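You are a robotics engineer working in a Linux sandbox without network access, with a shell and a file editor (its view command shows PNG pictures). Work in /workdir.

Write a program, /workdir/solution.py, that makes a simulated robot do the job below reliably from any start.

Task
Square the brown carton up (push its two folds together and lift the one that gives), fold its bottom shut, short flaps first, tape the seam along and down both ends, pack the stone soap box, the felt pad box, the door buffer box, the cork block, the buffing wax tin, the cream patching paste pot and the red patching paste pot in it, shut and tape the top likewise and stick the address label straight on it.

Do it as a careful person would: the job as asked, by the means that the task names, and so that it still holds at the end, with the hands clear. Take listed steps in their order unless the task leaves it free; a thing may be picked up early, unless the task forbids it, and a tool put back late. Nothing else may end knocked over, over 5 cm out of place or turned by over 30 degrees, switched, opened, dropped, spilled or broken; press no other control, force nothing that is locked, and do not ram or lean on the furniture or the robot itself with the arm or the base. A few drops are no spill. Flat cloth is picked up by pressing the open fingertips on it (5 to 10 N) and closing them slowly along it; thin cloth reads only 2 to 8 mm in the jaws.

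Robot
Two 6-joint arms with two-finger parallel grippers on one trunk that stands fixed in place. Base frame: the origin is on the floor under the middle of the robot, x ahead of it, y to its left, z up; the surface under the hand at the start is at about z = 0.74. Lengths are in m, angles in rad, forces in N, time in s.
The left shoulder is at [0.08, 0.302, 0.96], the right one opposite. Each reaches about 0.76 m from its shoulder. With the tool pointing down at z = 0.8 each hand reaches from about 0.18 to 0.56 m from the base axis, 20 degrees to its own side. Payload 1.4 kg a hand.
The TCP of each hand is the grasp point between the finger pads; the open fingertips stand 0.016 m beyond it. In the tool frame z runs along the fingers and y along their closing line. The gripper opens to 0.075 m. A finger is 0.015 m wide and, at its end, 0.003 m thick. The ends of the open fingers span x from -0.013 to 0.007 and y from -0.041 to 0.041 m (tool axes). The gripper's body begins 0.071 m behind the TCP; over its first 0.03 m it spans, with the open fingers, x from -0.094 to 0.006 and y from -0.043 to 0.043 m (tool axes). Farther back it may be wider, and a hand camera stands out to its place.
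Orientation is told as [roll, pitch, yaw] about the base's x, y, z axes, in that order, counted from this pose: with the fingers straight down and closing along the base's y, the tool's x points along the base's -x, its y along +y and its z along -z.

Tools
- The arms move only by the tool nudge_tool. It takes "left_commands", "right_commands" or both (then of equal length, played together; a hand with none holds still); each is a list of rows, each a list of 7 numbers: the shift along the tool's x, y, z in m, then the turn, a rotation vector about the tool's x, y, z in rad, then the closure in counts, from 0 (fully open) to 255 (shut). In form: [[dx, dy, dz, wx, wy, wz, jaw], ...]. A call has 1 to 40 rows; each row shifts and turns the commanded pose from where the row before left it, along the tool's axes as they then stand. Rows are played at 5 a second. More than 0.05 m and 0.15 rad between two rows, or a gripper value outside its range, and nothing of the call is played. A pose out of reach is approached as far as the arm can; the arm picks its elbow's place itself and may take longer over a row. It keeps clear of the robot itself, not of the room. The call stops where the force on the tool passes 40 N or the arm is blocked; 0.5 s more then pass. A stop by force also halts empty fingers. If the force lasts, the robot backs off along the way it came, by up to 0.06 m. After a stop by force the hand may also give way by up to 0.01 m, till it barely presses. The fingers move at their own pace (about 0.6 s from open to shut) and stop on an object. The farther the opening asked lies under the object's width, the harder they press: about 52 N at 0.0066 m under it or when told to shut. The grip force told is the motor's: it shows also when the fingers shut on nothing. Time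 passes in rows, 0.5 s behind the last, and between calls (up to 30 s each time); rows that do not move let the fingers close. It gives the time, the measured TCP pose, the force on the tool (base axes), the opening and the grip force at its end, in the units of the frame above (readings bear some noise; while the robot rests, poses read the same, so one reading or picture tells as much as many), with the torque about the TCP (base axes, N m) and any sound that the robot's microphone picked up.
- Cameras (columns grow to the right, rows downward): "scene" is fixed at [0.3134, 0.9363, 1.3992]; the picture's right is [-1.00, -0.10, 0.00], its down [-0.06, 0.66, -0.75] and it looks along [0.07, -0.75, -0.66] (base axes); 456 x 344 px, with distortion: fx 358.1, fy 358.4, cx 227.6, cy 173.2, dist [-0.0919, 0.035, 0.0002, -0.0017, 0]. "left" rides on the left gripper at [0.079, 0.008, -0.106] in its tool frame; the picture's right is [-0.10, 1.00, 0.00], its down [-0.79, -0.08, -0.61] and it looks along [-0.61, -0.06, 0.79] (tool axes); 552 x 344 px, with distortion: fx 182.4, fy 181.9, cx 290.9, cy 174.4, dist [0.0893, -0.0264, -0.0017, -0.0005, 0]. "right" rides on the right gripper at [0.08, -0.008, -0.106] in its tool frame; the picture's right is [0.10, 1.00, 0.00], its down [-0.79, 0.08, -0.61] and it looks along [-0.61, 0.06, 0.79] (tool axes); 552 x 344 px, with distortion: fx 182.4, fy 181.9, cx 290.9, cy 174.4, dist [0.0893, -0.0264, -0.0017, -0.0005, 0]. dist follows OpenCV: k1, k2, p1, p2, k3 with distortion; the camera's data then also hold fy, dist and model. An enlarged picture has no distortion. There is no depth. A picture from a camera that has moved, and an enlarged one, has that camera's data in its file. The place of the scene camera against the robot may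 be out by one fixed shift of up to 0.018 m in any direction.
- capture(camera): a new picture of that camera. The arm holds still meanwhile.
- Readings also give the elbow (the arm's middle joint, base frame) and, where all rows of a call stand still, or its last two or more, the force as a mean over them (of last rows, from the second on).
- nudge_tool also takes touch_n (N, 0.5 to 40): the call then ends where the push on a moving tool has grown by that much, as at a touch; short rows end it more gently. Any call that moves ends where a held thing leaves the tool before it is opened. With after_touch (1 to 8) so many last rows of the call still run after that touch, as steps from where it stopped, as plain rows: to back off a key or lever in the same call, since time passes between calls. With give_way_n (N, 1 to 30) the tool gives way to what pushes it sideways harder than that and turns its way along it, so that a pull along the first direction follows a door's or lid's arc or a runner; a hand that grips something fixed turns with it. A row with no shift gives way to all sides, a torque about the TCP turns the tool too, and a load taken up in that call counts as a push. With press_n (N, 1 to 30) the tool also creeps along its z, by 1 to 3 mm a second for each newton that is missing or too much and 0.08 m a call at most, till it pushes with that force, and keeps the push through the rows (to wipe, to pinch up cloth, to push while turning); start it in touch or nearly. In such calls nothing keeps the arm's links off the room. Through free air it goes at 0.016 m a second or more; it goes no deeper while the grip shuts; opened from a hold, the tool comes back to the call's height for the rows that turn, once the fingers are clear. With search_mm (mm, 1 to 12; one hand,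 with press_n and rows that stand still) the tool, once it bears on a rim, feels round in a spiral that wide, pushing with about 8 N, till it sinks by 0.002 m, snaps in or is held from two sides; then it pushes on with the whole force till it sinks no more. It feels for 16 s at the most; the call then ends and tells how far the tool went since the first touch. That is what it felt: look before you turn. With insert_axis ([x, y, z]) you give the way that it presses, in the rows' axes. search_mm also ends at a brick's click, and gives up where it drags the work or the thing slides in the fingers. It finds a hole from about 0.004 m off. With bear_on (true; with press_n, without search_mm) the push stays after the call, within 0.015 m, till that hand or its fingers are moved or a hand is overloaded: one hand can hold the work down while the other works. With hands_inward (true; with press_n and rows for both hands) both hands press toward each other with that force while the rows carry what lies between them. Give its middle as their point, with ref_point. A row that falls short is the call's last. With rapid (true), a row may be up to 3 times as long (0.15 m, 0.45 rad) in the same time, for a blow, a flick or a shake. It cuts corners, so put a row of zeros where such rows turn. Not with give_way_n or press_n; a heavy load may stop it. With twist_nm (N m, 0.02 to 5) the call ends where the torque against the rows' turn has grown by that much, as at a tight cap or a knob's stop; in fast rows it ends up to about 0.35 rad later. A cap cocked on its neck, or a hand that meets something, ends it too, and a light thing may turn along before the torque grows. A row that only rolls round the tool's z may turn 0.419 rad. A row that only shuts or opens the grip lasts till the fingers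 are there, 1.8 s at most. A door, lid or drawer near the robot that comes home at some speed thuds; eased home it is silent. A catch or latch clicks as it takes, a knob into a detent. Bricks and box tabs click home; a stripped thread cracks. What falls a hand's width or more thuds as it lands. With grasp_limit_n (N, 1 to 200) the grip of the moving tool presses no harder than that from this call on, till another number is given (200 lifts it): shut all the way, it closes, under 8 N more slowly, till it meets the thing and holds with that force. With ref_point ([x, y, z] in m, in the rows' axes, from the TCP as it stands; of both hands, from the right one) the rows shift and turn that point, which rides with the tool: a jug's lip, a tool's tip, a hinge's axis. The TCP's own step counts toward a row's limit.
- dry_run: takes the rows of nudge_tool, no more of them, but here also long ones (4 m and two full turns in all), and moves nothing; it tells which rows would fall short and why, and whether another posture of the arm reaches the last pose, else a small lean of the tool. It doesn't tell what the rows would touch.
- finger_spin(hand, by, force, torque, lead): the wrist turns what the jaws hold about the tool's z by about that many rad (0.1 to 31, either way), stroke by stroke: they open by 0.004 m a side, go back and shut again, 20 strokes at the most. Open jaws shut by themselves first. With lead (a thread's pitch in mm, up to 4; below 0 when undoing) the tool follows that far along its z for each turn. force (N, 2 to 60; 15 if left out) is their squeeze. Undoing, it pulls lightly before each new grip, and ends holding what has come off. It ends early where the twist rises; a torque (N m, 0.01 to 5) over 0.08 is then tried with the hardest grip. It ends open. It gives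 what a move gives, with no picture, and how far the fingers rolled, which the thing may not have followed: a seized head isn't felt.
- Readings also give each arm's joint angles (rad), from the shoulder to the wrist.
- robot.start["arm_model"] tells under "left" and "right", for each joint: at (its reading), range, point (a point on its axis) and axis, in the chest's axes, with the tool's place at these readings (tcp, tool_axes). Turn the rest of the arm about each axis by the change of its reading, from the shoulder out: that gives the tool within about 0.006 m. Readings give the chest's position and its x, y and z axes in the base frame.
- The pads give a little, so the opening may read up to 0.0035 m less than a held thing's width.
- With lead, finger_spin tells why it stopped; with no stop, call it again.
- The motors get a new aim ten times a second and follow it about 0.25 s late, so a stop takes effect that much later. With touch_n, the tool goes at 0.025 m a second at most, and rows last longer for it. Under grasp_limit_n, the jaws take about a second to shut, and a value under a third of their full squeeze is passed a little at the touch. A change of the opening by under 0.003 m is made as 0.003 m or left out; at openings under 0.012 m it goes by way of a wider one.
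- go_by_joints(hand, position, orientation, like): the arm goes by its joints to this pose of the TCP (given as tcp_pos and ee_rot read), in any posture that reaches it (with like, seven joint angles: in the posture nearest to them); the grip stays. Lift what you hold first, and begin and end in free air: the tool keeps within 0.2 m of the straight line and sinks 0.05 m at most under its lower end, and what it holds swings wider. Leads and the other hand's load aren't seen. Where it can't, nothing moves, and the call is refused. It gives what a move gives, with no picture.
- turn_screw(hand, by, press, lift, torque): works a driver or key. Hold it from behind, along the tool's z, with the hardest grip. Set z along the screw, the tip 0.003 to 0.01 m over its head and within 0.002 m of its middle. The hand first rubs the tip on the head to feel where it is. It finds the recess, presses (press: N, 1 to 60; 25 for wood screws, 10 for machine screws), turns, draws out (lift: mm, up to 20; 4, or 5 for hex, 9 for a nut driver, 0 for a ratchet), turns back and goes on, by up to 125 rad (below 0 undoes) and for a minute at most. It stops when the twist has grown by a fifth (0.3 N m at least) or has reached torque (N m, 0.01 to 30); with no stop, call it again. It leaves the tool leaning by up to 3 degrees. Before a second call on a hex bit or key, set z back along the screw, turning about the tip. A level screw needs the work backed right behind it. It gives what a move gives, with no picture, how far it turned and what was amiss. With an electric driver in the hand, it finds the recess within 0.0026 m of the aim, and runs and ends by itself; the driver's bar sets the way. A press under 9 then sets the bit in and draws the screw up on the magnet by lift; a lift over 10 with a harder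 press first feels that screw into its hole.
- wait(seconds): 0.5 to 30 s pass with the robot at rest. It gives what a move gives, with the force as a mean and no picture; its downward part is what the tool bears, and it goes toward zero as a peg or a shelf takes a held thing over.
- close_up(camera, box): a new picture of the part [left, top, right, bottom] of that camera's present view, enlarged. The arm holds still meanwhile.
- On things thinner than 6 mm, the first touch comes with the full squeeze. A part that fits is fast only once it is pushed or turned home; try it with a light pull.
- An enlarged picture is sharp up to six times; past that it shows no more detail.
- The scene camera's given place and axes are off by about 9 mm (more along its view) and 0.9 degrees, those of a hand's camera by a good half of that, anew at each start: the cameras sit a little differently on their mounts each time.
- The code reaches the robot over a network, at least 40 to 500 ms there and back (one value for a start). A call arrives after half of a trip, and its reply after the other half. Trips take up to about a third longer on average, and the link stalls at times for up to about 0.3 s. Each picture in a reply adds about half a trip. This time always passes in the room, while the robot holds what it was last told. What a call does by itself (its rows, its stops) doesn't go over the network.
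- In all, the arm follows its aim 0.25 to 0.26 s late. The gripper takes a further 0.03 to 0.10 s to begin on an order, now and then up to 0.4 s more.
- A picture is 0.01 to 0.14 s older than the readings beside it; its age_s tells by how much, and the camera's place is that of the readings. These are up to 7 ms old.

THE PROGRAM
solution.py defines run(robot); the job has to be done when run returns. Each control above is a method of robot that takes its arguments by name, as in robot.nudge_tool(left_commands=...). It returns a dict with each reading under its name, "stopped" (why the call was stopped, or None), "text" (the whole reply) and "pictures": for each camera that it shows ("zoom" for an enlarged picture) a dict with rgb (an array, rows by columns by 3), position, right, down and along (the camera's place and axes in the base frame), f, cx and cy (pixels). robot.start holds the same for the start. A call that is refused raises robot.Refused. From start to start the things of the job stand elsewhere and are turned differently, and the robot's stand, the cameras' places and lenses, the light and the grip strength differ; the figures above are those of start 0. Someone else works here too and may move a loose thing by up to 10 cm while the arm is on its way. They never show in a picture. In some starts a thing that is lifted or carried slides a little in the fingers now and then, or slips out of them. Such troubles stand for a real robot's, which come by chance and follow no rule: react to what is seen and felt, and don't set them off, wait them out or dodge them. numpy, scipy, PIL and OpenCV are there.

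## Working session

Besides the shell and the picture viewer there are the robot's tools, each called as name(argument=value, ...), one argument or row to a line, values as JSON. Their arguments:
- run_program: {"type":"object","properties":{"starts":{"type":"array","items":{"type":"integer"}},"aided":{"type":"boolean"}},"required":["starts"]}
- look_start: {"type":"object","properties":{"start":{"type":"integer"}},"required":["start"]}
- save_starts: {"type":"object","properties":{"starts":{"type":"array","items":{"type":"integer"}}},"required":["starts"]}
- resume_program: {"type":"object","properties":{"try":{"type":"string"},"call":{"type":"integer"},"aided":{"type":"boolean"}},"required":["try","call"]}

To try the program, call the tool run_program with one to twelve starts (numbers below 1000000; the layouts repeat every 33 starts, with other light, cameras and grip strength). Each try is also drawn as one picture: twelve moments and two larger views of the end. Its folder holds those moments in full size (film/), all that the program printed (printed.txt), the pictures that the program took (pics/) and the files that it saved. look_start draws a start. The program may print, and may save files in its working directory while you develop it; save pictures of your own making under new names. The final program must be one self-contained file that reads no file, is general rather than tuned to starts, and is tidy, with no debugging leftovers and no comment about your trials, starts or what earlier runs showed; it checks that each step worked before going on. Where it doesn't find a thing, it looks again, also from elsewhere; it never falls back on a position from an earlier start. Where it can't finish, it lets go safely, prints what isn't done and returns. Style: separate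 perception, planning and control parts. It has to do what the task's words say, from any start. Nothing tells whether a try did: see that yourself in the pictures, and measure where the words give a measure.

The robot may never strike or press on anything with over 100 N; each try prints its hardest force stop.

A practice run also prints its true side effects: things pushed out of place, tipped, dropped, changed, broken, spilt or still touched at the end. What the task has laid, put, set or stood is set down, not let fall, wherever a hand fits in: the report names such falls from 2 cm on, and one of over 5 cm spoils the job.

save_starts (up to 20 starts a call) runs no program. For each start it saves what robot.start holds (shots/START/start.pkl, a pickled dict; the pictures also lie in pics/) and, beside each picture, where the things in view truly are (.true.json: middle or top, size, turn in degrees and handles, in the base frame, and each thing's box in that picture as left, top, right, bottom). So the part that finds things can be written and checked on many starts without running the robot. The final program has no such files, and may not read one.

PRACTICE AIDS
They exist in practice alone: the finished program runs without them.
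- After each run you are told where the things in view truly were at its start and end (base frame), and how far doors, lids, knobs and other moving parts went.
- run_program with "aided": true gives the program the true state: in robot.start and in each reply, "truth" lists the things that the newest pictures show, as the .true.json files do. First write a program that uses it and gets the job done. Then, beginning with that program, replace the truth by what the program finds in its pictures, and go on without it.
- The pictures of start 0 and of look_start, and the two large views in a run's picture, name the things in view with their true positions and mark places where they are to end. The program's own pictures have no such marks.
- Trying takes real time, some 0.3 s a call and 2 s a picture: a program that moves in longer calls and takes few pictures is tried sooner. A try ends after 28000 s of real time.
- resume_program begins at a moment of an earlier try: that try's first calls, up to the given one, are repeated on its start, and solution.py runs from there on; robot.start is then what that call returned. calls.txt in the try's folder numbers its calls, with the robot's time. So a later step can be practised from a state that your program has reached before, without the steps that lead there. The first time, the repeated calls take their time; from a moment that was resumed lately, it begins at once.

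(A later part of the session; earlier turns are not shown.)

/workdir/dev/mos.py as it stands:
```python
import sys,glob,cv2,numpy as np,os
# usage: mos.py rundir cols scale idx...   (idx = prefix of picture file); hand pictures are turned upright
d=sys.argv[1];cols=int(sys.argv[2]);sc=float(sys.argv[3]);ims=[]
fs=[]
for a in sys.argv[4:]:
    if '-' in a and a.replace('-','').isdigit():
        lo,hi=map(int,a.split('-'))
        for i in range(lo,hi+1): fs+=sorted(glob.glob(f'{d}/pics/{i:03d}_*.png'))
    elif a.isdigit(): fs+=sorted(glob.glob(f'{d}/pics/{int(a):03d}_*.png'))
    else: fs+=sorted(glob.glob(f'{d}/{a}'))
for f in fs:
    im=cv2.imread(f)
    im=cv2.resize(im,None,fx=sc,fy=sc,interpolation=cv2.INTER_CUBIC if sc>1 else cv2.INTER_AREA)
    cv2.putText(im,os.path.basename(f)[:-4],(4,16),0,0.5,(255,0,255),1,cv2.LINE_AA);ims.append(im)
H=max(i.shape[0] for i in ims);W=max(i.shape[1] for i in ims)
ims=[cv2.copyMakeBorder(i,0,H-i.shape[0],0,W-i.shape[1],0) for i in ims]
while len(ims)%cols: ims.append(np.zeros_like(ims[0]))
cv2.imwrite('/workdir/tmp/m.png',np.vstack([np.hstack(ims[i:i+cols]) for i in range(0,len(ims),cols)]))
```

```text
truly, at the start (base frame, m): stone soap box middle [0.344, 0.462, 0.754], turned -29.0 degrees; brown carton inside top [0.44, 0.155, 0.818], turned -90.0 degrees; felt pad box middle [0.49, 0.51, 0.756], turned 140.0 degrees; door buffer box middle [0.671, 0.221, 0.752], turned 13.0 degrees; cork block middle [0.662, 0.002, 0.753], turned 145.0 degrees; buffing wax tin middle [0.456, 0.381, 0.755], turned -111.0 degrees; patching paste pot middle [0.62, 0.431, 0.76], turned -41.0 degrees; patching paste pot middle [0.502, 0.306, 0.76], turned 99.0 degrees; address label middle [0.56, -0.365, 0.815], turned -90.0 degrees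; brown carton back bottom flap middle [0.396, 0.005, 0.751], turned to 0.0 degrees (shut 90.0, open 0.0); brown carton left bottom flap middle [0.4, 0.19, 0.748], turned to 0.0 degrees (shut 90.0, open 0.0); brown carton front bottom flap middle [0.396, 0.155, 0.742], turned to 0.0 degrees (shut 90.0, open 0.0); brown carton back wall middle [0.485, 0.005, 0.751], turned to 178.0 degrees (shut 90.0, open 0.0); brown carton left wall middle [0.485, 0.19, 0.748], turned to 2.0 degrees (shut 90.0, open 0.0); brown carton back top flap middle [0.574, 0.005, 0.751], turned to 0.0 degrees (shut 90.0, open 0.0); brown carton left top flap middle [0.57, 0.19, 0.748], turned to 0.0 degrees (shut 90.0, open 0.0)
truly, at the end (base frame, m): brown carton middle [0.455, 0.03, 0.742], turned -87.0 degrees; stone soap box middle [0.344, 0.462, 0.754], turned -29.0 degrees; brown carton inside top [0.41, 0.028, 0.818], turned -87.0 degrees; felt pad box middle [0.49, 0.51, 0.756], turned 140.0 degrees; door buffer box middle [0.374, 0.36, 0.752], turned 10.0 degrees; cork block middle [0.556, 0.384, 0.753], turned 99.0 degrees; buffing wax tin middle [0.456, 0.381, 0.755], turned -111.0 degrees; patching paste pot middle [0.62, 0.431, 0.76], turned -41.0 degrees; patching paste pot middle [0.502, 0.306, 0.76], turned 99.0 degrees; address label middle [0.56, -0.365, 0.815], turned -90.0 degrees; red tape gun middle [0.359, -0.455, 0.769], turned 70.0 degrees; brown carton right bottom flap middle [0.38, -0.159, 0.744], turned to -0.0 degrees (shut 90.0, open 0.0); label feeder middle [0.586, -0.365, 0.777], turned -90.0 degrees; brown carton back bottom flap middle [0.374, -0.124, 0.751], turned to 0.1 degrees (shut 90.0, open 0.0); brown carton right wall middle [0.465, -0.155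, 0.744], turned to 2.0 degrees (shut 90.0, open 0.0); brown carton back wall middle [0.463, -0.119, 0.751], turned to 178.0 degrees (shut 90.0, open 0.0)
truly, parts that move: brown carton back bottom flap turns from 90 (shut) to 0 (open) degrees: 0 at the start, 0 to 0.1 on the way, 0.1 at the end; brown carton left bottom flap turns from 90 (shut) to 0 (open) degrees: 0 at the start, 0 to 0 on the way, 0 at the end; brown carton front bottom flap turns from 90 (shut) to 0 (open) degrees: 0 at the start, 0 to 0.1 on the way, 0.1 at the end; brown carton back wall turns from 90 (shut) to 0 (open) degrees: 178 at the start, 178 to 178 on the way, 178 at the end; brown carton left wall turns from 90 (shut) to 0 (open) degrees: 2 at the start, 2 to 2 on the way, 2 at the end; brown carton back top flap turns from 90 (shut) to 0 (open) degrees: 0 at the start, 0 to 0.1 on the way, 0.1 at the end; brown carton left top flap turns from 90 (shut) to 0 (open) degrees: 0 at the start, 0 to 0 on the way, 0 at the end; brown carton front top flap turns from 90 (shut) to 0 (open) degrees: 0 at the start, 0 to 0 on the way, 0 at the end

start 100: the program ran to its end; ended at 1090 s after 514 calls; force stops 0; side effects: none; picture: runs/121_start100/film.png
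truly, at the start (base frame, m): brown carton middle [0.435, 0.155, 0.742], turned -90.0 degrees; stone soap box middle [0.422, 0.422, 0.754], turned 178.0 degrees; brown carton inside top [0.39, 0.155, 0.818], turned -90.0 degrees; felt pad box middle [0.292, 0.308, 0.756], turned 32.0 degrees; door buffer box middle [0.597, 0.415, 0.752], turned -49.0 degrees; cork block middle [0.643, 0.331, 0.753], turned 111.0 degrees; buffing wax tin middle [0.41, 0.313, 0.755], turned -139.0 degrees; patching paste pot middle [0.401, 0.526, 0.76], turned -107.0 degrees; patching paste pot middle [0.518, 0.424, 0.76], turned 69.0 degrees; address label middle [0.51, -0.365, 0.815], turned -90.0 degrees; brown carton back bottom flap middle [0.346, 0.005, 0.751], turned to 0.0 degrees (shut 90.0, open 0.0); brown carton right bottom flap middle [0.35, -0.03, 0.744], turned to -0.0 degrees (shut 90.0, open 0.0); brown carton back wall middle [0.435, 0.005, 0.751], turned to 178.0 degrees (shut 90.0, open 0.0); brown carton front bottom flap middle [0.346, 0.155, 0.742], turned to 0.0 degrees (shut 90.0, open 0.0); brown carton right wall middle [0.435, -0.03, 0.744], turned to 2.0 degrees (shut 90.0, open 0.0); brown carton left bottom flap middle [0.35, 0.19, 0.748], turned to 0.0 degrees (shut 90.0, open 0.0)
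truly, at the end (base frame, m): brown carton middle [0.5, 0.074, 0.792], turned -90.0 degrees; stone soap box middle [0.387, 0.013, 0.761], turned 84.0 degrees; brown carton inside top [0.423, 0.075, 0.748], turned -90.0 degrees; felt pad box middle [0.383, 0.088, 0.762], turned -90.0 degrees; door buffer box middle [0.456, 0.143, 0.76], turned -92.0 degrees; cork block middle [0.461, 0.009, 0.76], turned 12.0 degrees; buffing wax tin middle [0.462, 0.077, 0.758], turned 131.0 degrees; patching paste pot middle [0.384, 0.083, 0.797], turned 127.0 degrees; patching paste pot middle [0.456, 0.076, 0.793], turned -33.0 degrees; address label middle [0.385, 0.075, 0.845], turned 0.0 degrees; brown carton left top flap middle [0.425, 0.145, 0.838], turned to 91.4 degrees (shut 90.0, open 0.0); brown carton left wall middle [0.424, 0.183, 0.792], turned to 87.5 degrees (shut 90.0, open 0.0); red tape gun middle [0.457, -0.224, 0.769], turned 6.0 degrees; label feeder middle [0.536, -0.365, 0.777], turned -90.0 degrees; brown carton back top flap middle [0.385, 0.069, 0.843], turned to 90.2 degrees (shut 90.0, open 0.0); brown carton front top flap middle [0.462, 0.074, 0.843], turned to 90.2 degrees (shut 90.0, open 0.0)
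truly, parts that move: brown carton back bottom flap turns from 90 (shut) to 0 (open) degrees: 0 at the start, 0 to 90.4 on the way, 90 at the end; brown carton right bottom flap turns from 90 (shut) to 0 (open) degrees: -0 at the start, -0 to 154.1 on the way, 89.7 at the end; brown carton back wall turns from 90 (shut) to 0 (open) degrees: 178 at the start, 45 to 178 on the way, 92.5 at the end; brown carton front bottom flap turns from 90 (shut) to 0 (open) degrees: 0 at the start, 0 to 90.4 on the way, 90 at the end; brown carton right wall turns from 90 (shut) to 0 (open) degrees: 2 at the start, 2 to 135 on the way, 87.5 at the end; brown carton left bottom flap turns from 90 (shut) to 0 (open) degrees: 0 at the start, 0 to 153.7 on the way, 89.7 at the end; brown carton left wall turns from 90 (shut) to 0 (open) degrees: 2 at the start, 2 to 135 on the way, 87.5 at the end; brown carton left top flap turns from 90 (shut) to 0 (open) degrees: 0 at the start, -87.5 to 150.8 on the way, 91.4 at the end

start 101: the program ran to its end; ended at 1106 s after 514 calls; force stops 0; side effects: none; picture: runs/121_start101/film.png
truly, at the start (base frame, m): stone soap box middle [0.422, 0.505, 0.754], turned -130.0 degrees; brown carton inside top [0.506, 0.157, 0.818], turned -120.0 degrees; felt pad box middle [0.756, 0.399, 0.756], turned -126.0 degrees; door buffer box middle [0.375, 0.29, 0.752], turned -135.0 degrees; cork block middle [0.63, 0.353, 0.753], turned 173.0 degrees; buffing wax tin middle [0.384, 0.395, 0.755], turned -67.0 degrees; patching paste pot middle [0.521, 0.386, 0.76], turned -137.0 degrees; patching paste pot middle [0.326, 0.073, 0.76], turned -157.0 degrees; address label middle [0.536, -0.45, 0.815], turned -63.0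 degrees; brown carton back bottom flap middle [0.392, 0.05, 0.751], turned to 0.0 degrees (shut 90.0, open 0.0); brown carton back wall middle [0.469, 0.005, 0.751], turned to 178.0 degrees (shut 90.0, open 0.0); brown carton front bottom flap middle [0.468, 0.179, 0.742], turned to 0.0 degrees (shut 90.0, open 0.0); brown carton left bottom flap middle [0.489, 0.208, 0.748], turned to 0.0 degrees (shut 90.0, open 0.0); brown carton back top flap middle [0.546, -0.04, 0.751], turned to 0.0 degrees (shut 90.0, open 0.0); brown carton left wall middle [0.562, 0.165, 0.748], turned to 2.0 degrees (shut 90.0, open 0.0); red tape gun middle [0.504, -0.269, 0.769], turned 7.0 degrees
truly, at the end (base frame, m): brown carton middle [0.504, 0.085, 0.792], turned -88.0 degrees; stone soap box middle [0.395, 0.015, 0.761], turned 87.0 degrees; brown carton inside top [0.427, 0.083, 0.748], turned -88.0 degrees; felt pad box middle [0.388, 0.091, 0.762], turned 91.0 degrees; door buffer box middle [0.458, 0.152, 0.76], turned 90.0 degrees; cork block middle [0.47, 0.02, 0.76], turned 14.0 degrees; buffing wax tin middle [0.462, 0.084, 0.758], turned -170.0 degrees; patching paste pot middle [0.387, 0.079, 0.797], turned 120.0 degrees; patching paste pot middle [0.466, 0.088, 0.793], turned 158.0 degrees; address label middle [0.394, 0.085, 0.845], turned 0.0 degrees; brown carton left top flap middle [0.427, 0.153, 0.838], turned to 91.4 degrees (shut 90.0, open 0.0); brown carton left wall middle [0.424, 0.191, 0.792], turned to 87.4 degrees (shut 90.0, open 0.0); red tape gun middle [0.505, -0.274, 0.769], turned 6.0 degrees; brown carton back top flap middle [0.389, 0.075, 0.843], turned to 90.1 degrees (shut 90.0, open 0.0); brown carton front top flap middle [0.466, 0.084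, 0.843], turned to 90.2 degrees (shut 90.0, open 0.0); label feeder middle [0.559, -0.438, 0.777], turned -63.0 degrees
truly, parts that move: brown carton back bottom flap turns from 90 (shut) to 0 (open) degrees: 0 at the start, 0 to 90.4 on the way, 90 at the end; brown carton back wall turns from 90 (shut) to 0 (open) degrees: 178 at the start, 45 to 178 on the way, 92.6 at the end; brown carton front bottom flap turns from 90 (shut) to 0 (open) degrees: 0 at the start, 0 to 90.4 on the way, 90 at the end; brown carton left bottom flap turns from 90 (shut) to 0 (open) degrees: 0 at the start, 0 to 154.2 on the way, 89.7 at the end; brown carton back top flap turns from 90 (shut) to 0 (open) degrees: 0 at the start, -0.3 to 90.4 on the way, 90.1 at the end; brown carton left wall turns from 90 (shut) to 0 (open) degrees: 2 at the start, 2 to 135 on the way, 87.4 at the end; brown carton right bottom flap turns from 90 (shut) to 0 (open) degrees: -0 at the start, -0 to 154.3 on the way, 89.7 at the end; brown carton right top flap turns from 90 (shut) to 0 (open) degrees: -0 at the start, -86.7 to 146.2 on the way, 89.9 at the end

start 102: the program ran to its end; ended at 1189 s after 556 calls; force stops 0; side effects: none; picture: runs/121_start102/film.png
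truly, at the start (base frame, m): brown carton middle [0.366, -0.023, 0.742], turned -64.0 degrees; stone soap box middle [0.336, 0.382, 0.754], turned 160.0 degrees; brown carton inside top [0.326, -0.043, 0.818], turned -64.0 degrees; felt pad box middle [0.44, 0.338, 0.756], turned 36.0 degrees; door buffer box middle [0.603, 0.363, 0.752], turned 137.0 degrees; cork block middle [0.592, 0.051, 0.753], turned -148.0 degrees; buffing wax tin middle [0.323, 0.241, 0.755], turned -105.0 degrees; patching paste pot middle [0.429, 0.233, 0.76], turned -111.0 degrees; patching paste pot middle [0.637, 0.186, 0.76], turned -72.0 degrees; address label middle [0.395, -0.518, 0.815], turned -96.0 degrees; brown carton front bottom flap middle [0.286, -0.062, 0.742], turned to 0.0 degrees (shut 90.0, open 0.0); brown carton left bottom flap middle [0.274, -0.029, 0.748], turned to 0.0 degrees (shut 90.0, open 0.0); brown carton left wall middle [0.35, 0.008, 0.748], turned to 2.0 degrees (shut 90.0, open 0.0); brown carton back bottom flap middle [0.352, -0.197, 0.751], turned to 0.0 degrees (shut 90.0, open 0.0); brown carton back wall middle [0.432, -0.157, 0.751], turned to 178.0 degrees (shut 90.0, open 0.0); brown carton left top flap middle [0.426, 0.046, 0.748], turned to 0.0 degrees (shut 90.0, open 0.0)
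truly, at the end (base frame, m): brown carton middle [0.502, 0.081, 0.792], turned -90.0 degrees; stone soap box middle [0.388, 0.012, 0.761], turned 82.0 degrees; brown carton inside top [0.425, 0.08, 0.748], turned -90.0 degrees; felt pad box middle [0.387, 0.092, 0.762], turned -90.0 degrees; door buffer box middle [0.457, 0.16, 0.76], turned -91.0 degrees; cork block middle [0.465, 0.019, 0.76], turned -170.0 degrees; buffing wax tin middle [0.461, 0.083, 0.758], turned -171.0 degrees; patching paste pot middle [0.388, 0.082, 0.797], turned 169.0 degrees; patching paste pot middle [0.459, 0.078, 0.793], turned -150.0 degrees; address label middle [0.389, 0.079, 0.845], turned 0.0 degrees; brown carton left top flap middle [0.426, 0.151, 0.838], turned to 91.4 degrees (shut 90.0, open 0.0); brown carton left wall middle [0.425, 0.189, 0.792], turned to 87.4 degrees (shut 90.0, open 0.0); red tape gun middle [0.453, -0.372, 0.769], turned 7.0 degrees; brown carton back top flap middle [0.387, 0.074, 0.843], turned to 90.1 degrees (shut 90.0, open 0.0); label feeder middle [0.421, -0.521, 0.777], turned -96.0 degrees; brown carton front top flap middle [0.464, 0.081, 0.843], turned to 90.2 degrees (shut 90.0, open 0.0)
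truly, parts that move: brown carton front bottom flap turns from 90 (shut) to 0 (open) degrees: 0 at the start, 0 to 90.4 on the way, 90 at the end; brown carton left bottom flap turns from 90 (shut) to 0 (open) degrees: 0 at the start, 0 to 153 on the way, 89.7 at the end; brown carton left wall turns from 90 (shut) to 0 (open) degrees: 2 at the start, 2 to 135 on the way, 87.4 at the end; brown carton back bottom flap turns from 90 (shut) to 0 (open) degrees: 0 at the start, 0 to 90.4 on the way, 90 at the end; brown carton back wall turns from 90 (shut) to 0 (open) degrees: 178 at the start, 45 to 178 on the way, 92.6 at the end; brown carton left top flap turns from 90 (shut) to 0 (open) degrees: 0 at the start, -85.5 to 150.8 on the way, 91.4 at the end; brown carton right bottom flap turns from 90 (shut) to 0 (open) degrees: -0 at the start, -0 to 155 on the way, 89.7 at the end; brown carton back top flap turns from 90 (shut) to 0 (open) degrees: 0 at the start, 0 to 90.4 on the way, 90.1 at the end

start 103: the program ran to its end; ended at 1323 s after 542 calls; force stops 0; side effects: none; picture: runs/121_start103/film.png
truly, at the start (base frame, m): brown carton middle [0.369, 0.08, 0.742], turned -70.0 degrees; stone soap box middle [0.365, 0.462, 0.754], turned 89.0 degrees; brown carton inside top [0.327, 0.065, 0.818], turned -70.0 degrees; felt pad box middle [0.527, 0.339, 0.756], turned -14.0 degrees; door buffer box middle [0.586, 0.482, 0.752], turned 156.0 degrees; cork block middle [0.585, 0.089, 0.753], turned 98.0 degrees; buffing wax tin middle [0.319, 0.325, 0.755], turned 171.0 degrees; patching paste pot middle [0.436, 0.323, 0.76], turned -92.0 degrees; patching paste pot middle [0.292, 0.442, 0.76], turned -166.0 degrees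; address label middle [0.568, -0.445, 0.815], turned -106.0 degrees; brown carton front bottom flap middle [0.285, 0.05, 0.742], turned to 0.0 degrees (shut 90.0, open 0.0); brown carton back bottom flap middle [0.335, -0.091, 0.751], turned to 0.0 degrees (shut 90.0, open 0.0); brown carton left bottom flap middle [0.277, 0.085, 0.748], turned to 0.0 degrees (shut 90.0, open 0.0); brown carton back wall middle [0.419, -0.061, 0.751], turned to 178.0 degrees (shut 90.0, open 0.0); brown carton left wall middle [0.357, 0.113, 0.748], turned to 2.0 degrees (shut 90.0, open 0.0); brown carton front top flap middle [0.453, 0.11, 0.742], turned to 0.0 degrees (shut 90.0, open 0.0)
truly, at the end (base frame, m): brown carton middle [0.519, 0.069, 0.792], turned -88.0 degrees; stone soap box middle [0.408, -0.003, 0.761], turned -95.0 degrees; brown carton inside top [0.442, 0.066, 0.748], turned -88.0 degrees; felt pad box middle [0.396, 0.073, 0.762], turned -85.0 degrees; door buffer box middle [0.468, 0.145, 0.76], turned -76.0 degrees; cork block middle [0.477, 0.043, 0.778], turned 5.0 degrees; buffing wax tin middle [0.49, 0.085, 0.761], turned 84.0 degrees; patching paste pot middle [0.391, 0.063, 0.797], turned 177.0 degrees; patching paste pot middle [0.441, 0.079, 0.768], turned 4.0 degrees; address label middle [0.407, 0.064, 0.845], turned 3.0 degrees; brown carton left top flap middle [0.441, 0.136, 0.838], turned to 91.5 degrees (shut 90.0, open 0.0); brown carton left wall middle [0.437, 0.174, 0.792], turned to 87.4 degrees (shut 90.0, open 0.0); red tape gun middle [0.459, -0.272, 0.769], turned 7.0 degrees; brown carton back top flap middle [0.404, 0.058, 0.843], turned to 90.1 degrees (shut 90.0, open 0.0); brown carton front top flap middle [0.481, 0.068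, 0.843], turned to 90.2 degrees (shut 90.0, open 0.0); brown carton left bottom flap middle [0.441, 0.136, 0.745], turned to 89.7 degrees (shut 90.0, open 0.0)
truly, parts that move: brown carton front bottom flap turns from 90 (shut) to 0 (open) degrees: 0 at the start, 0 to 90.5 on the way, 90 at the end; brown carton back bottom flap turns from 90 (shut) to 0 (open) degrees: 0 at the start, 0 to 90.4 on the way, 90 at the end; brown carton left bottom flap turns from 90 (shut) to 0 (open) degrees: 0 at the start, 0 to 154.3 on the way, 89.7 at the end; brown carton back wall turns from 90 (shut) to 0 (open) degrees: 178 at the start, 45 to 178 on the way, 92.6 at the end; brown carton left wall turns from 90 (shut) to 0 (open) degrees: 2 at the start, 2 to 135 on the way, 87.4 at the end; brown carton front top flap turns from 90 (shut) to 0 (open) degrees: 0 at the start, -0.4 to 90.4 on the way, 90.2 at the end; brown carton left top flap turns from 90 (shut) to 0 (open) degrees: 0 at the start, -90.1 to 150.9 on the way, 91.5 at the end; brown carton right bottom flap turns from 90 (shut) to 0 (open) degrees: -0 at the start, -0 to 153.3 on the way, 89.7 at the end

start 104: the program ran to its end; ended at 1095 s after 491 calls; force stops 0; side effects: none; picture: runs/121_start104/film.png
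truly, at the start (base frame, m): brown carton middle [0.463, 0.069, 0.742], turned -68.0 degrees; stone soap box middle [0.629, 0.473, 0.754], turned 19.0 degrees; brown carton inside top [0.422, 0.053, 0.818], turned -68.0 degrees; felt pad box middle [0.478, 0.44, 0.756], turned -125.0 degrees; door buffer box middle [0.571, 0.353, 0.752], turned -180.0 degrees; cork block middle [0.544, 0.264, 0.753], turned -131.0 degrees; buffing wax tin middle [0.36, 0.279, 0.755], turned -118.0 degrees; patching paste pot middle [0.4, 0.402, 0.76], turned -12.0 degrees; patching paste pot middle [0.442, 0.286, 0.76], turned 68.0 degrees; address label middle [0.53, -0.453, 0.815], turned -103.0 degrees; brown carton left bottom flap middle [0.371, 0.07, 0.748], turned to 0.0 degrees (shut 90.0, open 0.0); brown carton front bottom flap middle [0.381, 0.036, 0.742], turned to 0.0 degrees (shut 90.0, open 0.0); brown carton back bottom flap middle [0.436, -0.103, 0.751], turned to 0.0 degrees (shut 90.0, open 0.0); brown carton left wall middle [0.45, 0.102, 0.748], turned to 2.0 degrees (shut 90.0, open 0.0); brown carton back wall middle [0.519, -0.07, 0.751], turned to 178.0 degrees (shut 90.0, open 0.0); brown carton left top flap middle [0.529, 0.133, 0.748], turned to 0.0 degrees (shut 90.0, open 0.0)
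truly, at the end (base frame, m): brown carton middle [0.508, 0.071, 0.792], turned -90.0 degrees; stone soap box middle [0.395, 0.008, 0.761], turned -97.0 degrees; brown carton inside top [0.431, 0.071, 0.748], turned -90.0 degrees; felt pad box middle [0.392, 0.08, 0.762], turned 88.0 degrees; door buffer box middle [0.464, 0.146, 0.76], turned 94.0 degrees; cork block middle [0.47, 0.006, 0.76], turned -169.0 degrees; buffing wax tin middle [0.466, 0.069, 0.758], turned 144.0 degrees; patching paste pot middle [0.391, 0.072, 0.797], turned -123.0 degrees; patching paste pot middle [0.47, 0.067, 0.793], turned -16.0 degrees; address label middle [0.394, 0.074, 0.845], turned 2.0 degrees; brown carton left top flap middle [0.433, 0.142, 0.838], turned to 91.4 degrees (shut 90.0, open 0.0); brown carton left wall middle [0.431, 0.18, 0.792], turned to 87.4 degrees (shut 90.0, open 0.0); red tape gun middle [0.457, -0.272, 0.769], turned 7.0 degrees; brown carton back top flap middle [0.393, 0.064, 0.843], turned to 90.1 degrees (shut 90.0, open 0.0); brown carton front top flap middle [0.47, 0.071, 0.843], turned to 90.2 degrees (shut 90.0, open 0.0); brown carton left bottom flap middle [0.433, 0.141, 0.745], turned to 89.7 degrees (shut 90.0, open 0.0)
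truly, parts that move: brown carton left bottom flap turns from 90 (shut) to 0 (open) degrees: 0 at the start, 0 to 153.5 on the way, 89.7 at the end; brown carton front bottom flap turns from 90 (shut) to 0 (open) degrees: 0 at the start, 0 to 90.4 on the way, 90 at the end; brown carton back bottom flap turns from 90 (shut) to 0 (open) degrees: 0 at the start, 0 to 90.4 on the way, 90 at the end; brown carton left wall turns from 90 (shut) to 0 (open) degrees: 2 at the start, 2 to 135 on the way, 87.4 at the end; brown carton back wall turns from 90 (shut) to 0 (open) degrees: 178 at the start, 45 to 178 on the way, 92.6 at the end; brown carton left top flap turns from 90 (shut) to 0 (open) degrees: 0 at the start, -87.3 to 150.8 on the way, 91.4 at the end; brown carton right bottom flap turns from 90 (shut) to 0 (open) degrees: -0 at the start, -0 to 154.2 on the way, 89.7 at the end; brown carton front top flap turns from 90 (shut) to 0 (open) degrees: 0 at the start, -0.1 to 90.4 on the way, 90.2 at the end

start 105: the program ran to its end; ended at 1107 s after 510 calls; force stops 0; side effects: none; picture: runs/121_start105/film.png
truly, at the start (base frame, m): brown carton middle [0.331, 0.056, 0.742], turned -57.0 degrees; stone soap box middle [0.312, 0.43, 0.754], turned 107.0 degrees; brown carton inside top [0.293, 0.032, 0.818], turned -57.0 degrees; felt pad box middle [0.412, 0.409, 0.756], turned -106.0 degrees; door buffer box middle [0.412, 0.315, 0.752], turned 50.0 degrees; cork block middle [0.517, 0.189, 0.753], turned -63.0 degrees; buffing wax tin middle [0.515, 0.356, 0.755], turned 43.0 degrees; patching paste pot middle [0.301, 0.253, 0.76], turned 67.0 degrees; patching paste pot middle [0.638, 0.226, 0.76], turned -108.0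 degrees; address label middle [0.404, -0.479, 0.815], turned -101.0 degrees; brown carton front bottom flap middle [0.256, 0.008, 0.742], turned to 0.0 degrees (shut 90.0, open 0.0); brown carton left bottom flap middle [0.24, 0.04, 0.748], turned to 0.0 degrees (shut 90.0, open 0.0); brown carton back bottom flap middle [0.337, -0.118, 0.751], turned to 0.0 degrees (shut 90.0, open 0.0); brown carton left wall middle [0.312, 0.085, 0.748], turned to 2.0 degrees (shut 90.0, open 0.0); brown carton back wall middle [0.412, -0.07, 0.751], turned to 178.0 degrees (shut 90.0, open 0.0); brown carton left top flap middle [0.383, 0.131, 0.748], turned to 0.0 degrees (shut 90.0, open 0.0)
truly, at the end (base frame, m): brown carton middle [0.519, 0.074, 0.792], turned -90.0 degrees; stone soap box middle [0.408, 0.006, 0.761], turned -94.0 degrees; brown carton inside top [0.442, 0.075, 0.748], turned -90.0 degrees; felt pad box middle [0.403, 0.082, 0.761], turned 89.0 degrees; door buffer box middle [0.475, 0.14, 0.76], turned -93.0 degrees; cork block middle [0.482, 0.003, 0.76], turned -168.0 degrees; buffing wax tin middle [0.478, 0.067, 0.758], turned -54.0 degrees; patching paste pot middle [0.403, 0.075, 0.797], turned 1.0 degrees; patching paste pot middle [0.479, 0.071, 0.793], turned 175.0 degrees; address label middle [0.41, 0.08, 0.845], turned 0.0 degrees; red tape gun middle [0.405, -0.325, 0.769], turned 6.0 degrees; brown carton left wall middle [0.443, 0.183, 0.792], turned to 87.4 degrees (shut 90.0, open 0.0); label feeder middle [0.43, -0.484, 0.777], turned -101.0 degrees; brown carton back top flap middle [0.403, 0.068, 0.843], turned to 90.1 degrees (shut 90.0, open 0.0); brown carton front top flap middle [0.481, 0.074, 0.843], turned to 90.2 degrees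 (shut 90.0, open 0.0); brown carton left bottom flap middle [0.444, 0.145, 0.745], turned to 89.7 degrees (shut 90.0, open 0.0)
truly, parts that move: brown carton front bottom flap turns from 90 (shut) to 0 (open) degrees: 0 at the start, 0 to 90.4 on the way, 90 at the end; brown carton left bottom flap turns from 90 (shut) to 0 (open) degrees: 0 at the start, 0 to 154.6 on the way, 89.7 at the end; brown carton back bottom flap turns from 90 (shut) to 0 (open) degrees: 0 at the start, 0 to 90.4 on the way, 90 at the end; brown carton left wall turns from 90 (shut) to 0 (open) degrees: 2 at the start, 2 to 135 on the way, 87.4 at the end; brown carton back wall turns from 90 (shut) to 0 (open) degrees: 178 at the start, 45 to 178 on the way, 92.6 at the end; brown carton left top flap turns from 90 (shut) to 0 (open) degrees: 0 at the start, -88.3 to 150.8 on the way, 91.4 at the end; brown carton front top flap turns from 90 (shut) to 0 (open) degrees: 0 at the start, 0 to 90.4 on the way, 90.2 at the end; brown carton right bottom flap turns from 90 (shut) to 0 (open) degrees: -0 at the start, -0 to 154.5 on the way, 89.7 at the end

start 106: the program ran to its end; ended at 1189 s after 507 calls; force stops 0; side effects: none; picture: runs/121_start106/film.png
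truly, at the start (base frame, m): brown carton middle [0.524, 0.101, 0.742], turned -105.0 degrees; stone soap box middle [0.419, 0.427, 0.754], turned -51.0 degrees; brown carton inside top [0.481, 0.113, 0.818], turned -105.0 degrees; felt pad box middle [0.675, 0.214, 0.756], turned -42.0 degrees; door buffer box middle [0.524, 0.504, 0.752], turned -29.0 degrees; cork block middle [0.658, 0.37, 0.753], turned -25.0 degrees; buffing wax tin middle [0.406, 0.314, 0.755], turned -174.0 degrees; patching paste pot middle [0.351, 0.163, 0.76], turned -162.0 degrees; patching paste pot middle [0.54, 0.392, 0.76], turned 91.0 degrees; address label middle [0.445, -0.47, 0.815], turned -82.0 degrees; brown carton back bottom flap middle [0.399, -0.02, 0.751], turned to 0.0 degrees (shut 90.0, open 0.0); brown carton back wall middle [0.485, -0.043, 0.751], turned to 178.0 degrees (shut 90.0, open 0.0); brown carton front bottom flap middle [0.438, 0.124, 0.742], turned to 0.0 degrees (shut 90.0, open 0.0); brown carton left bottom flap middle [0.451, 0.157, 0.748], turned to 0.0 degrees (shut 90.0, open 0.0); brown carton back top flap middle [0.571, -0.067, 0.751], turned to 0.0 degrees (shut 90.0, open 0.0); brown carton left wall middle [0.533, 0.135, 0.748], turned to 2.0 degrees (shut 90.0, open 0.0)
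truly, at the end (base frame, m): brown carton middle [0.509, 0.06, 0.792], turned -92.0 degrees; stone soap box middle [0.396, -0.004, 0.761], turned -95.0 degrees; brown carton inside top [0.432, 0.062, 0.748], turned -92.0 degrees; felt pad box middle [0.393, 0.07, 0.761], turned -92.0 degrees; door buffer box middle [0.464, 0.13, 0.76], turned -92.0 degrees; cork block middle [0.471, -0.009, 0.76], turned -169.0 degrees; buffing wax tin middle [0.467, 0.059, 0.758], turned 94.0 degrees; patching paste pot middle [0.393, 0.063, 0.797], turned 130.0 degrees; patching paste pot middle [0.473, 0.059, 0.793], turned -7.0 degrees; address label middle [0.393, 0.061, 0.845], turned -2.0 degrees; brown carton left top flap middle [0.436, 0.132, 0.838], turned to 91.5 degrees (shut 90.0, open 0.0); brown carton left wall middle [0.436, 0.171, 0.792], turned to 87.4 degrees (shut 90.0, open 0.0); label feeder middle [0.471, -0.466, 0.777], turned -82.0 degrees; brown carton back top flap middle [0.393, 0.057, 0.843], turned to 90.2 degrees (shut 90.0, open 0.0); red tape gun middle [0.504, -0.271, 0.769], turned 6.0 degrees; brown carton front top flap middle [0.471, 0.061, 0.843], turned to 90.2 degrees (shut 90.0, open 0.0)
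truly, parts that move: brown carton back bottom flap turns from 90 (shut) to 0 (open) degrees: 0 at the start, 0 to 90.4 on the way, 90 at the end; brown carton back wall turns from 90 (shut) to 0 (open) degrees: 178 at the start, 45 to 178 on the way, 92.6 at the end; brown carton front bottom flap turns from 90 (shut) to 0 (open) degrees: 0 at the start, 0 to 90.4 on the way, 90 at the end; brown carton left bottom flap turns from 90 (shut) to 0 (open) degrees: 0 at the start, 0 to 153.4 on the way, 89.7 at the end; brown carton back top flap turns from 90 (shut) to 0 (open) degrees: 0 at the start, 0 to 90.4 on the way, 90.2 at the end; brown carton left wall turns from 90 (shut) to 0 (open) degrees: 2 at the start, 2 to 135 on the way, 87.4 at the end; brown carton right bottom flap turns from 90 (shut) to 0 (open) degrees: -0 at the start, -0 to 153.3 on the way, 89.7 at the end; brown carton left top flap turns from 90 (shut) to 0 (open) degrees: 0 at the start, -89.4 to 150.8 on the way, 91.5 at the end

start 108: the program ran to its end; ended at 361 s after 191 calls; force stops 0; side effects: none; picture: runs/121_start108/film.png
truly, at the start (base frame, m): stone soap box middle [0.429, 0.272, 0.754], turned -140.0 degrees; brown carton inside top [0.454, -0.024, 0.818], turned -98.0 degrees; felt pad box middle [0.559, 0.254, 0.756], turned 136.0 degrees; door buffer box middle [0.51, 0.42, 0.752], turned 135.0 degrees; cork block middle [0.682, 0.232, 0.753], turned 36.0 degrees; buffing wax tin middle [0.374, 0.162, 0.755], turned 38.0 degrees; patching paste pot middle [0.417, 0.404, 0.76], turned 57.0 degrees; patching paste pot middle [0.702, 0.341, 0.76], turned -101.0 degrees; address label middle [0.611, -0.557, 0.815], turned -79.0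 degrees; brown carton back bottom flap middle [0.389, -0.166, 0.751], turned to 0.0 degrees (shut 90.0, open 0.0); brown carton front bottom flap middle [0.41, -0.018, 0.742], turned to 0.0 degrees (shut 90.0, open 0.0); brown carton right bottom flap middle [0.388, -0.202, 0.744], turned to -0.0 degrees (shut 90.0, open 0.0); brown carton left bottom flap middle [0.419, 0.016, 0.748], turned to 0.0 degrees (shut 90.0, open 0.0); brown carton back wall middle [0.477, -0.179, 0.751], turned to 178.0 degrees (shut 90.0, open 0.0); brown carton right wall middle [0.472, -0.214, 0.744], turned to 2.0 degrees (shut 90.0, open 0.0); brown carton left wall middle [0.503, 0.005, 0.748], turned to 2.0 degrees (shut 90.0, open 0.0)
truly, at the end (base frame, m): brown carton middle [0.389, -0.078, 0.866], turned 1.0 degrees; stone soap box middle [0.415, 0.33, 0.754], turned -175.0 degrees; brown carton inside top [0.388, -0.002, 0.911], turned 1.0 degrees; felt pad box middle [0.513, 0.328, 0.756], turned -175.0 degrees; door buffer box middle [0.51, 0.42, 0.752], turned 135.0 degrees; cork block middle [0.764, 0.238, 0.753], turned 42.0 degrees; buffing wax tin middle [0.359, 0.453, 0.755], turned 87.0 degrees; patching paste pot middle [0.417, 0.404, 0.76], turned 57.0 degrees; patching paste pot middle [0.702, 0.341, 0.76], turned -101.0 degrees; address label middle [0.611, -0.557, 0.815], turned -79.0 degrees; brown carton front bottom flap middle [0.389, -0.078, 0.955], turned to 1.3 degrees (shut 90.0, open 0.0); red tape gun middle [0.402, -0.464, 0.769], turned 60.0 degrees; brown carton left bottom flap middle [0.33, -0.023, 0.951], turned to 0.6 degrees (shut 90.0, open 0.0); brown carton back bottom flap middle [0.494, 0.031, 0.955], turned to 1.4 degrees (shut 90.0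, open 0.0); brown carton left wall middle [0.33, -0.023, 0.866], turned to 44.7 degrees (shut 90.0, open 0.0); brown carton back wall middle [0.494, 0.032, 0.866], turned to 135.3 degrees (shut 90.0, open 0.0)
truly, parts that move: brown carton back bottom flap turns from 90 (shut) to 0 (open) degrees: 0 at the start, -1.3 to 1.4 on the way, 1.4 at the end; brown carton front bottom flap turns from 90 (shut) to 0 (open) degrees: 0 at the start, -2.2 to 1.3 on the way, 1.3 at the end; brown carton right bottom flap turns from 90 (shut) to 0 (open) degrees: -0 at the start, -0 to 5.1 on the way, 0.3 at the end; brown carton left bottom flap turns from 90 (shut) to 0 (open) degrees: 0 at the start, 0 to 5.2 on the way, 0.6 at the end; brown carton back wall turns from 90 (shut) to 0 (open) degrees: 178 at the start, 45 to 178 on the way, 135.3 at the end; brown carton right wall turns from 90 (shut) to 0 (open) degrees: 2 at the start, 2 to 135 on the way, 32.5 at the end; brown carton left wall turns from 90 (shut) to 0 (open) degrees: 2 at the start, 2 to 135 on the way, 44.7 at the end; brown carton back top flap turns from 90 (shut) to 0 (open) degrees: 0 at the start, 0 to 0 on the way, 0 at the end
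```

```bash
cd /workdir; for s in 122 108; do echo == $s; sed -n '/CKPT 01/,$p' runs/121_start$s/log.txt | cut -c1-200; done; echo == 103;  sed -n '/CKPT 06/,/CKPT 08/p' runs/121_start103/log.txt | grep -v see.move | cut -c1-200; grep -h push_folds runs/121_start{123,127,112,100,101,102,103,104,105,106}/log.txt | cut -c1-110
```

```text
== 122
CKPT 01 call 102 t 188.8
#105 still flat 1.09/v0.81 (481,77,0.5) d5,-0 z0
#110 still flat 1.12/v0.85 (466,-2,0.2) d14,0 z0
#117 push_folds -0.0013 False z-2.5 [-1 26 11] s301 W=2.0 |[465, 53, 742] y-89 t0
#120 still flat 1.11/v0.83 (465,-25,2.1) d23,2 z0
#127 push_folds -0.0004 False z-2.5 [-1 11  2] s350 W=2.0 |[460, 66, 742] y-88 t0
#130 still flat 1.12/v0.81 (461,-13,2.8) d13,1 z0
#137 push_folds 0.0005 False z-2.4 [ 1 11  2] s350 W=2.0 |[456, 78, 742] y-88 t0
#140 still flat 1.09/v0.81 (457,-3,3.0) d11,0 z0
#147 push_folds 0.0014 False z-2.5 [-1 10  1] s350 W=2.0 |[453, 74, 742] y-87 t0
#150 still flat 1.13/v0.80 (455,-6,4.3) d3,1 z0
#157 push_folds 0.0023 False z-2.5 [-4 11  1] s350 W=2.0 |[450, 70, 742] y-85 t0
#160 still flat 1.12/v0.80 (454,-11,5.6) d6,1 z0
#166 push_folds 0.0032 False z-2.7 [-1 12  4] s349 W=2.0 |[447, 80, 742] y-85 t0
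#169 still flat 1.15/v0.79 (451,1,6.3) d13,1 z0
#174 still flat 1.13/v0.82 (458,-5,1.9) d10,2 z0
#180 push_folds 0.0019 False z-2.6 [-5 28 10] s301 W=2.0 |[458, 53, 742] y-90 t0
#183 still flat 1.14/v0.80 (457,-26,1.8) d21,-0 z0
#190 push_folds 0.0028 False z-2.6 [-2 10  2] s350 W=2.0 |[456, 48, 742] y-88 t0
#193 still flat 1.13/v0.81 (456,-30,3.2) d4,1 z0
#200 push_folds 0.0015 False z-2.5 [-2 28 13] s304 W=2.0 |[456, 30, 742] y-87 t0
FAILED 2 square_up Trouble('neither fold gives') 
#201 back_off
== 108
CKPT 01 call 125 t 199.1
#128 still flat 0.93/v0.79 (493,-99,-5.6) d5,1 z0
#133 still flat 0.94/v0.83 (469,-31,-0.5) d19,-0 z0
#140 push_folds 0.0 True z-1.1 [-2  7  1] s352 [ 3 14  8] s323 W=49.4 |[471, 56, 742] y-91 t0
#148 t=259 see<raise_walls bottom lying (468,46,-0.2) s4 0.82/e0.65/v0.93 err(-3,3,0.2) |[471, 43, 742] y-90 t0
CKPT 02 call 148 t 258.7
#153 squeeze 5.1 
#155 squeeze 4.2 
#157 squeeze -5.9 
#162 t=290 see<turn bottom  (421,-4,16.8) s-14 0.86/e0.58/v0.83 0.41/e0.26/v0.89 err(18,4,0.1) W=76.7 |[346, -8, 866] y-73 t90
CKPT 03 call 162 t 289.9
FAILED 4 fold_shut Trouble("the carton can't be made out")  0.46/e0.26/v0.88 0.48/e0.31/v0.85 0.44/e0.24/v0.82 0.49/e0.31/v0.90 0.32/e0.24/v0.92 0.51/e0.38/v0.76
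#188 back_off
== 103
CKPT 06 call 262 t 645.3
#276 t=677 see<bend top  (415,26,18.7) l-53 r-49 0.78/e0.59/v0.97 err(3,1,-0.2) ltf=-52 rtf=-49 |[488, 54, 792] y-71 t90
#279 still stone soa 1.17/v1.00 (347,471,-89.3) d2,1 z0
#284 lift stone soa True w48 turn180 p27 r0 a0 s-9
#289 put [ 0  0 -1]
#291 in_slot 0.63/v1.00 d5,-9
#297 still felt pad  1.06/v1.00 (512,353,-12.7) d3,-2 z0
#301 lift felt pad  True w44 turn0 p6 r0 a0 s9
#304 put [ 1 -1  5]
#306 in_slot 0.65/v1.00 d3,1
#313 still door buff 0.97/v1.00 (569,499,-23.0) d4,-1 z0
#317 lift door buff True w42 turn180 p-9 r0 a-30 s12
#321 put [ 2 -1  2]
#323 in_slot 1.03/v1.00 d8,12
#330 still cork bloc 0.87/v1.00 (428,429,48.4) d12,-5 z4
#335 lift cork bloc True w44 turn0 p30 r0 a0 s-10
#340 put [2 0 0]
#342 in_slot 0.92/v1.00 d4,11
#349 still buffing w 0.99/v1.00 (305,332,0.0) d2,0 z0
#354 lift buffing w True w53 turn7 p5 r0 a0 s0
#359 put [-2  8  0]
#361 in_slot 1.17/v1.00 d10,0
#368 still cream pat 1.13/v1.00 (421,334,0.0) d2,0 z0
#373 lift cream pat True w45 turn5 p12 r0 a0 s0
#377 put [0 2 0]
#379 in_slot 0.85/v1.00 d3,0
#385 still red patch 0.95/v1.00 (274,449,0.0) d1,0 z0
#389 lift red patch True w45 turn49 p12 r0 a0 s0
#394 put [-2  5 33]
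#396 in_slot 0.80/v1.00 d20,0
ston(-65,-36,7 y-7 t0) felt(15,-42,6 y-1 t4) door(80,31,8 y11 t0) cork(-23,35,26 y3 t90) buff(20,40,6 y-7 t5) patc(10,-39,37 y80 t4) patc(22,35,39 y-80 t85)
CKPT 07 call 399 t 939.8
#418 t=995 see<bend top  (417,21,17.3) l60 r84 0.72/e0.55/v0.98 err(4,1,0.2) ltf=60 rtf=82 |[490, 48, 792] y-72 t90
#433 t=1043 see<bend top  (417,23,17.9) l90 r90 0.71/e0.55/v0.98 err(2,1,-0.3) ltf=92 rtf=89 |[490, 48, 792] y-72 t90
#442 t=1066 see<slide top  (447,-31,45.3) l90 r90 0.65/e0.53/v0.99 0.29/e0.17/v0.93 err(1,-3,0.2) ltf=92 rtf=89 |[498, 22, 792] y-44 t90
#458 t=1097 see<bend top  (448,-35,46.5) l90 r90 f76 n56 0.66/e0.55/v0.98 err(5,-1,-1.0) btf=52 ftf=52 ltf=92 rtf=89 |[498, 22, 792] y-44 t90
CKPT 08 call 458 t 1097.4
#111 push_folds 0.0 True z-0.7 [-1  2  2] s357 [ 5 12 11] s326 W=50.5 |[444, 82, 742] y-88 t0
#111 push_folds -0.0013 False z-0.7 [-2 28 12] s298 W=2.0 |[459, 18, 742] y-90 t0
#126 push_folds -0.0013 True z-0.7 [2 6 1] s354 [14 10 16] s319 W=53.9 |[462, 47, 742] y-88 t0
#103 push_folds 0.0 True z-1.8 [-3  4  2] s355 [ 2  9 11] s325 W=49.4 |[455, 61, 743] y-89 t1
#82 push_folds -0.0013 False z-1.0 [-1 28 12] s300 W=2.0 |[457, 59, 742] y-89 t0
#91 push_folds -0.0013 True z-1.5 [0 8 2] s352 [ 2 11 12] s320 W=51.3 |[448, 63, 742] y-86 t0
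#92 push_folds -0.0013 False z-1.5 [ 0 29 13] s298 W=2.0 |[474, 52, 742] y-92 t0
#101 push_folds -0.0013 True z-1.3 [1 5 0] s356 [ 6 10 10] s327 W=48.8 |[475, 64, 743] y-91 t1
#134 push_folds -0.0013 False z-0.1 [-1 29 12] s299 W=2.0 |[453, 32, 742] y-90 t0
#147 push_folds -0.0004 False z-0.2 [-1  9  3] s351 W=2.0 |[455, 66, 742] y-90 t0
#157 push_folds -0.0017 False z0.1 [-5 27  8] s300 W=2.0 |[456, 41, 742] y-90 t0
#172 push_folds -0.0017 True z-0.3 [0 8 1] s352 [ 8 12 13] s320 W=51.4 |[460, 58, 742] y-90 t0
#89 push_folds 0.0 True z-1.0 [-2  6  1] s354 [ 6 10 10] s324 W=50.2 |[446, 74, 742] y-88 t0
#90 push_folds 0.0 True z-1.4 [-1  7  1] s355 [2 6 9] s324 W=49.7 |[474, 69, 742] y-85 t0
#112 push_folds 0.0 True z-1.2 [-1  0  0] s355 [ 5  8 11] s323 W=51.4 |[433, 68, 743] y-93 t1
#109 push_folds -0.0013 False z-0.5 [-1 29 13] s299 W=2.0 |[471, 55, 742] y-89 t0
#118 push_folds -0.0013 True z-0.5 [-3  8  1] s353 [ 3 15  8] s325 W=48.4 |[475, 69, 742] y-90 t0
```

```bash
cd /workdir; python3 dev/mos.py runs/121_start103 3 0.95 'v/323*.png' 'v/342*.png' 'v/344*.png' 'v/361*.png' 'v/363*.png' 'v/396*.png'; for d in runs/11[459]_* runs/121_*; do echo -n "${d#runs/} "; sed -n '/CKPT 02/,/CKPT 03/p' $d/log.txt | grep -E "squeeze|see<turn" | sed -E 's/#[0-9]+ //; s/t=[0-9]+ see<turn bottom +\([^)]*\)/ ->/; s/ [01]\.[0-9]+\/e[^ ]*//g; s/\|.*//; s/squeeze//' | tr '\n' ' '; grep -h "see<raise" $d/log.txt | grep -oE " s-?[0-9]+ " | tr '\n' ' '; echo; done
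```

```text
114_start79 
115_start85  5.6   2.8   -> s2 err(-1,3,-0.2)   s2  
115_start86  2.9   -0.7   ->  err(1,2,0.1)   s4  
115_start87  6.7   -0.3   ->  err(-2,2,0.6)   s2  
115_start89 
119_start107  1.1   -> s4 err(-4,3,0.7)   s4  
119_start109  5.2   -1.0   ->  err(2,2,0.1)   s2  
119_start111  2.7   2.1   -0.2   ->  err(0,2,-0.1)   s4  
119_start90 
119_start91  4.5   1.0   ->  err(-2,1,-0.3)   s2  
119_start94  6.1   0.8  t=259 see<turn bottom lying (443,31,20.1) s-16 err(16,4,0.3) W=75.2   -3.3   0.6   -> s2 err(-4,3,0.0)   s4  
119_start96  3.1   2.5   0.2   ->  err(6,4,0.5)   s4  
119_start97  2.8   -> s4 err(-6,2,-0.1)   s-2  
121_start100  2.0   ->  err(2,2,0.5)   s2  
121_start101  2.7   -1.6   ->  err(-0,4,0.4)   s4  
121_start102  3.5   1.8   ->  err(-1,1,-0.4)   s2  
121_start103  4.3   -0.1   ->  err(-0,3,0.2)   s2  
121_start104  1.1   -> s4 err(-2,4,-0.3)   s2  
121_start105  2.9   ->  err(-0,5,0.2)   s2  
121_start106  2.4   -0.3   -> s2 err(-5,3,-0.5)   s4  
121_start108  5.1   4.2   -5.9   -> s-14 err(18,4,0.1) W=76.7   s4  
121_start112  2.0   -> s2 err(-2,3,-0.2)   s2  
121_start122 
121_start123  1.1   -> s4 err(1,4,0.8)   s2  
121_start127  7.3   -0.6   ->  err(2,3,0.9)   s2  
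```

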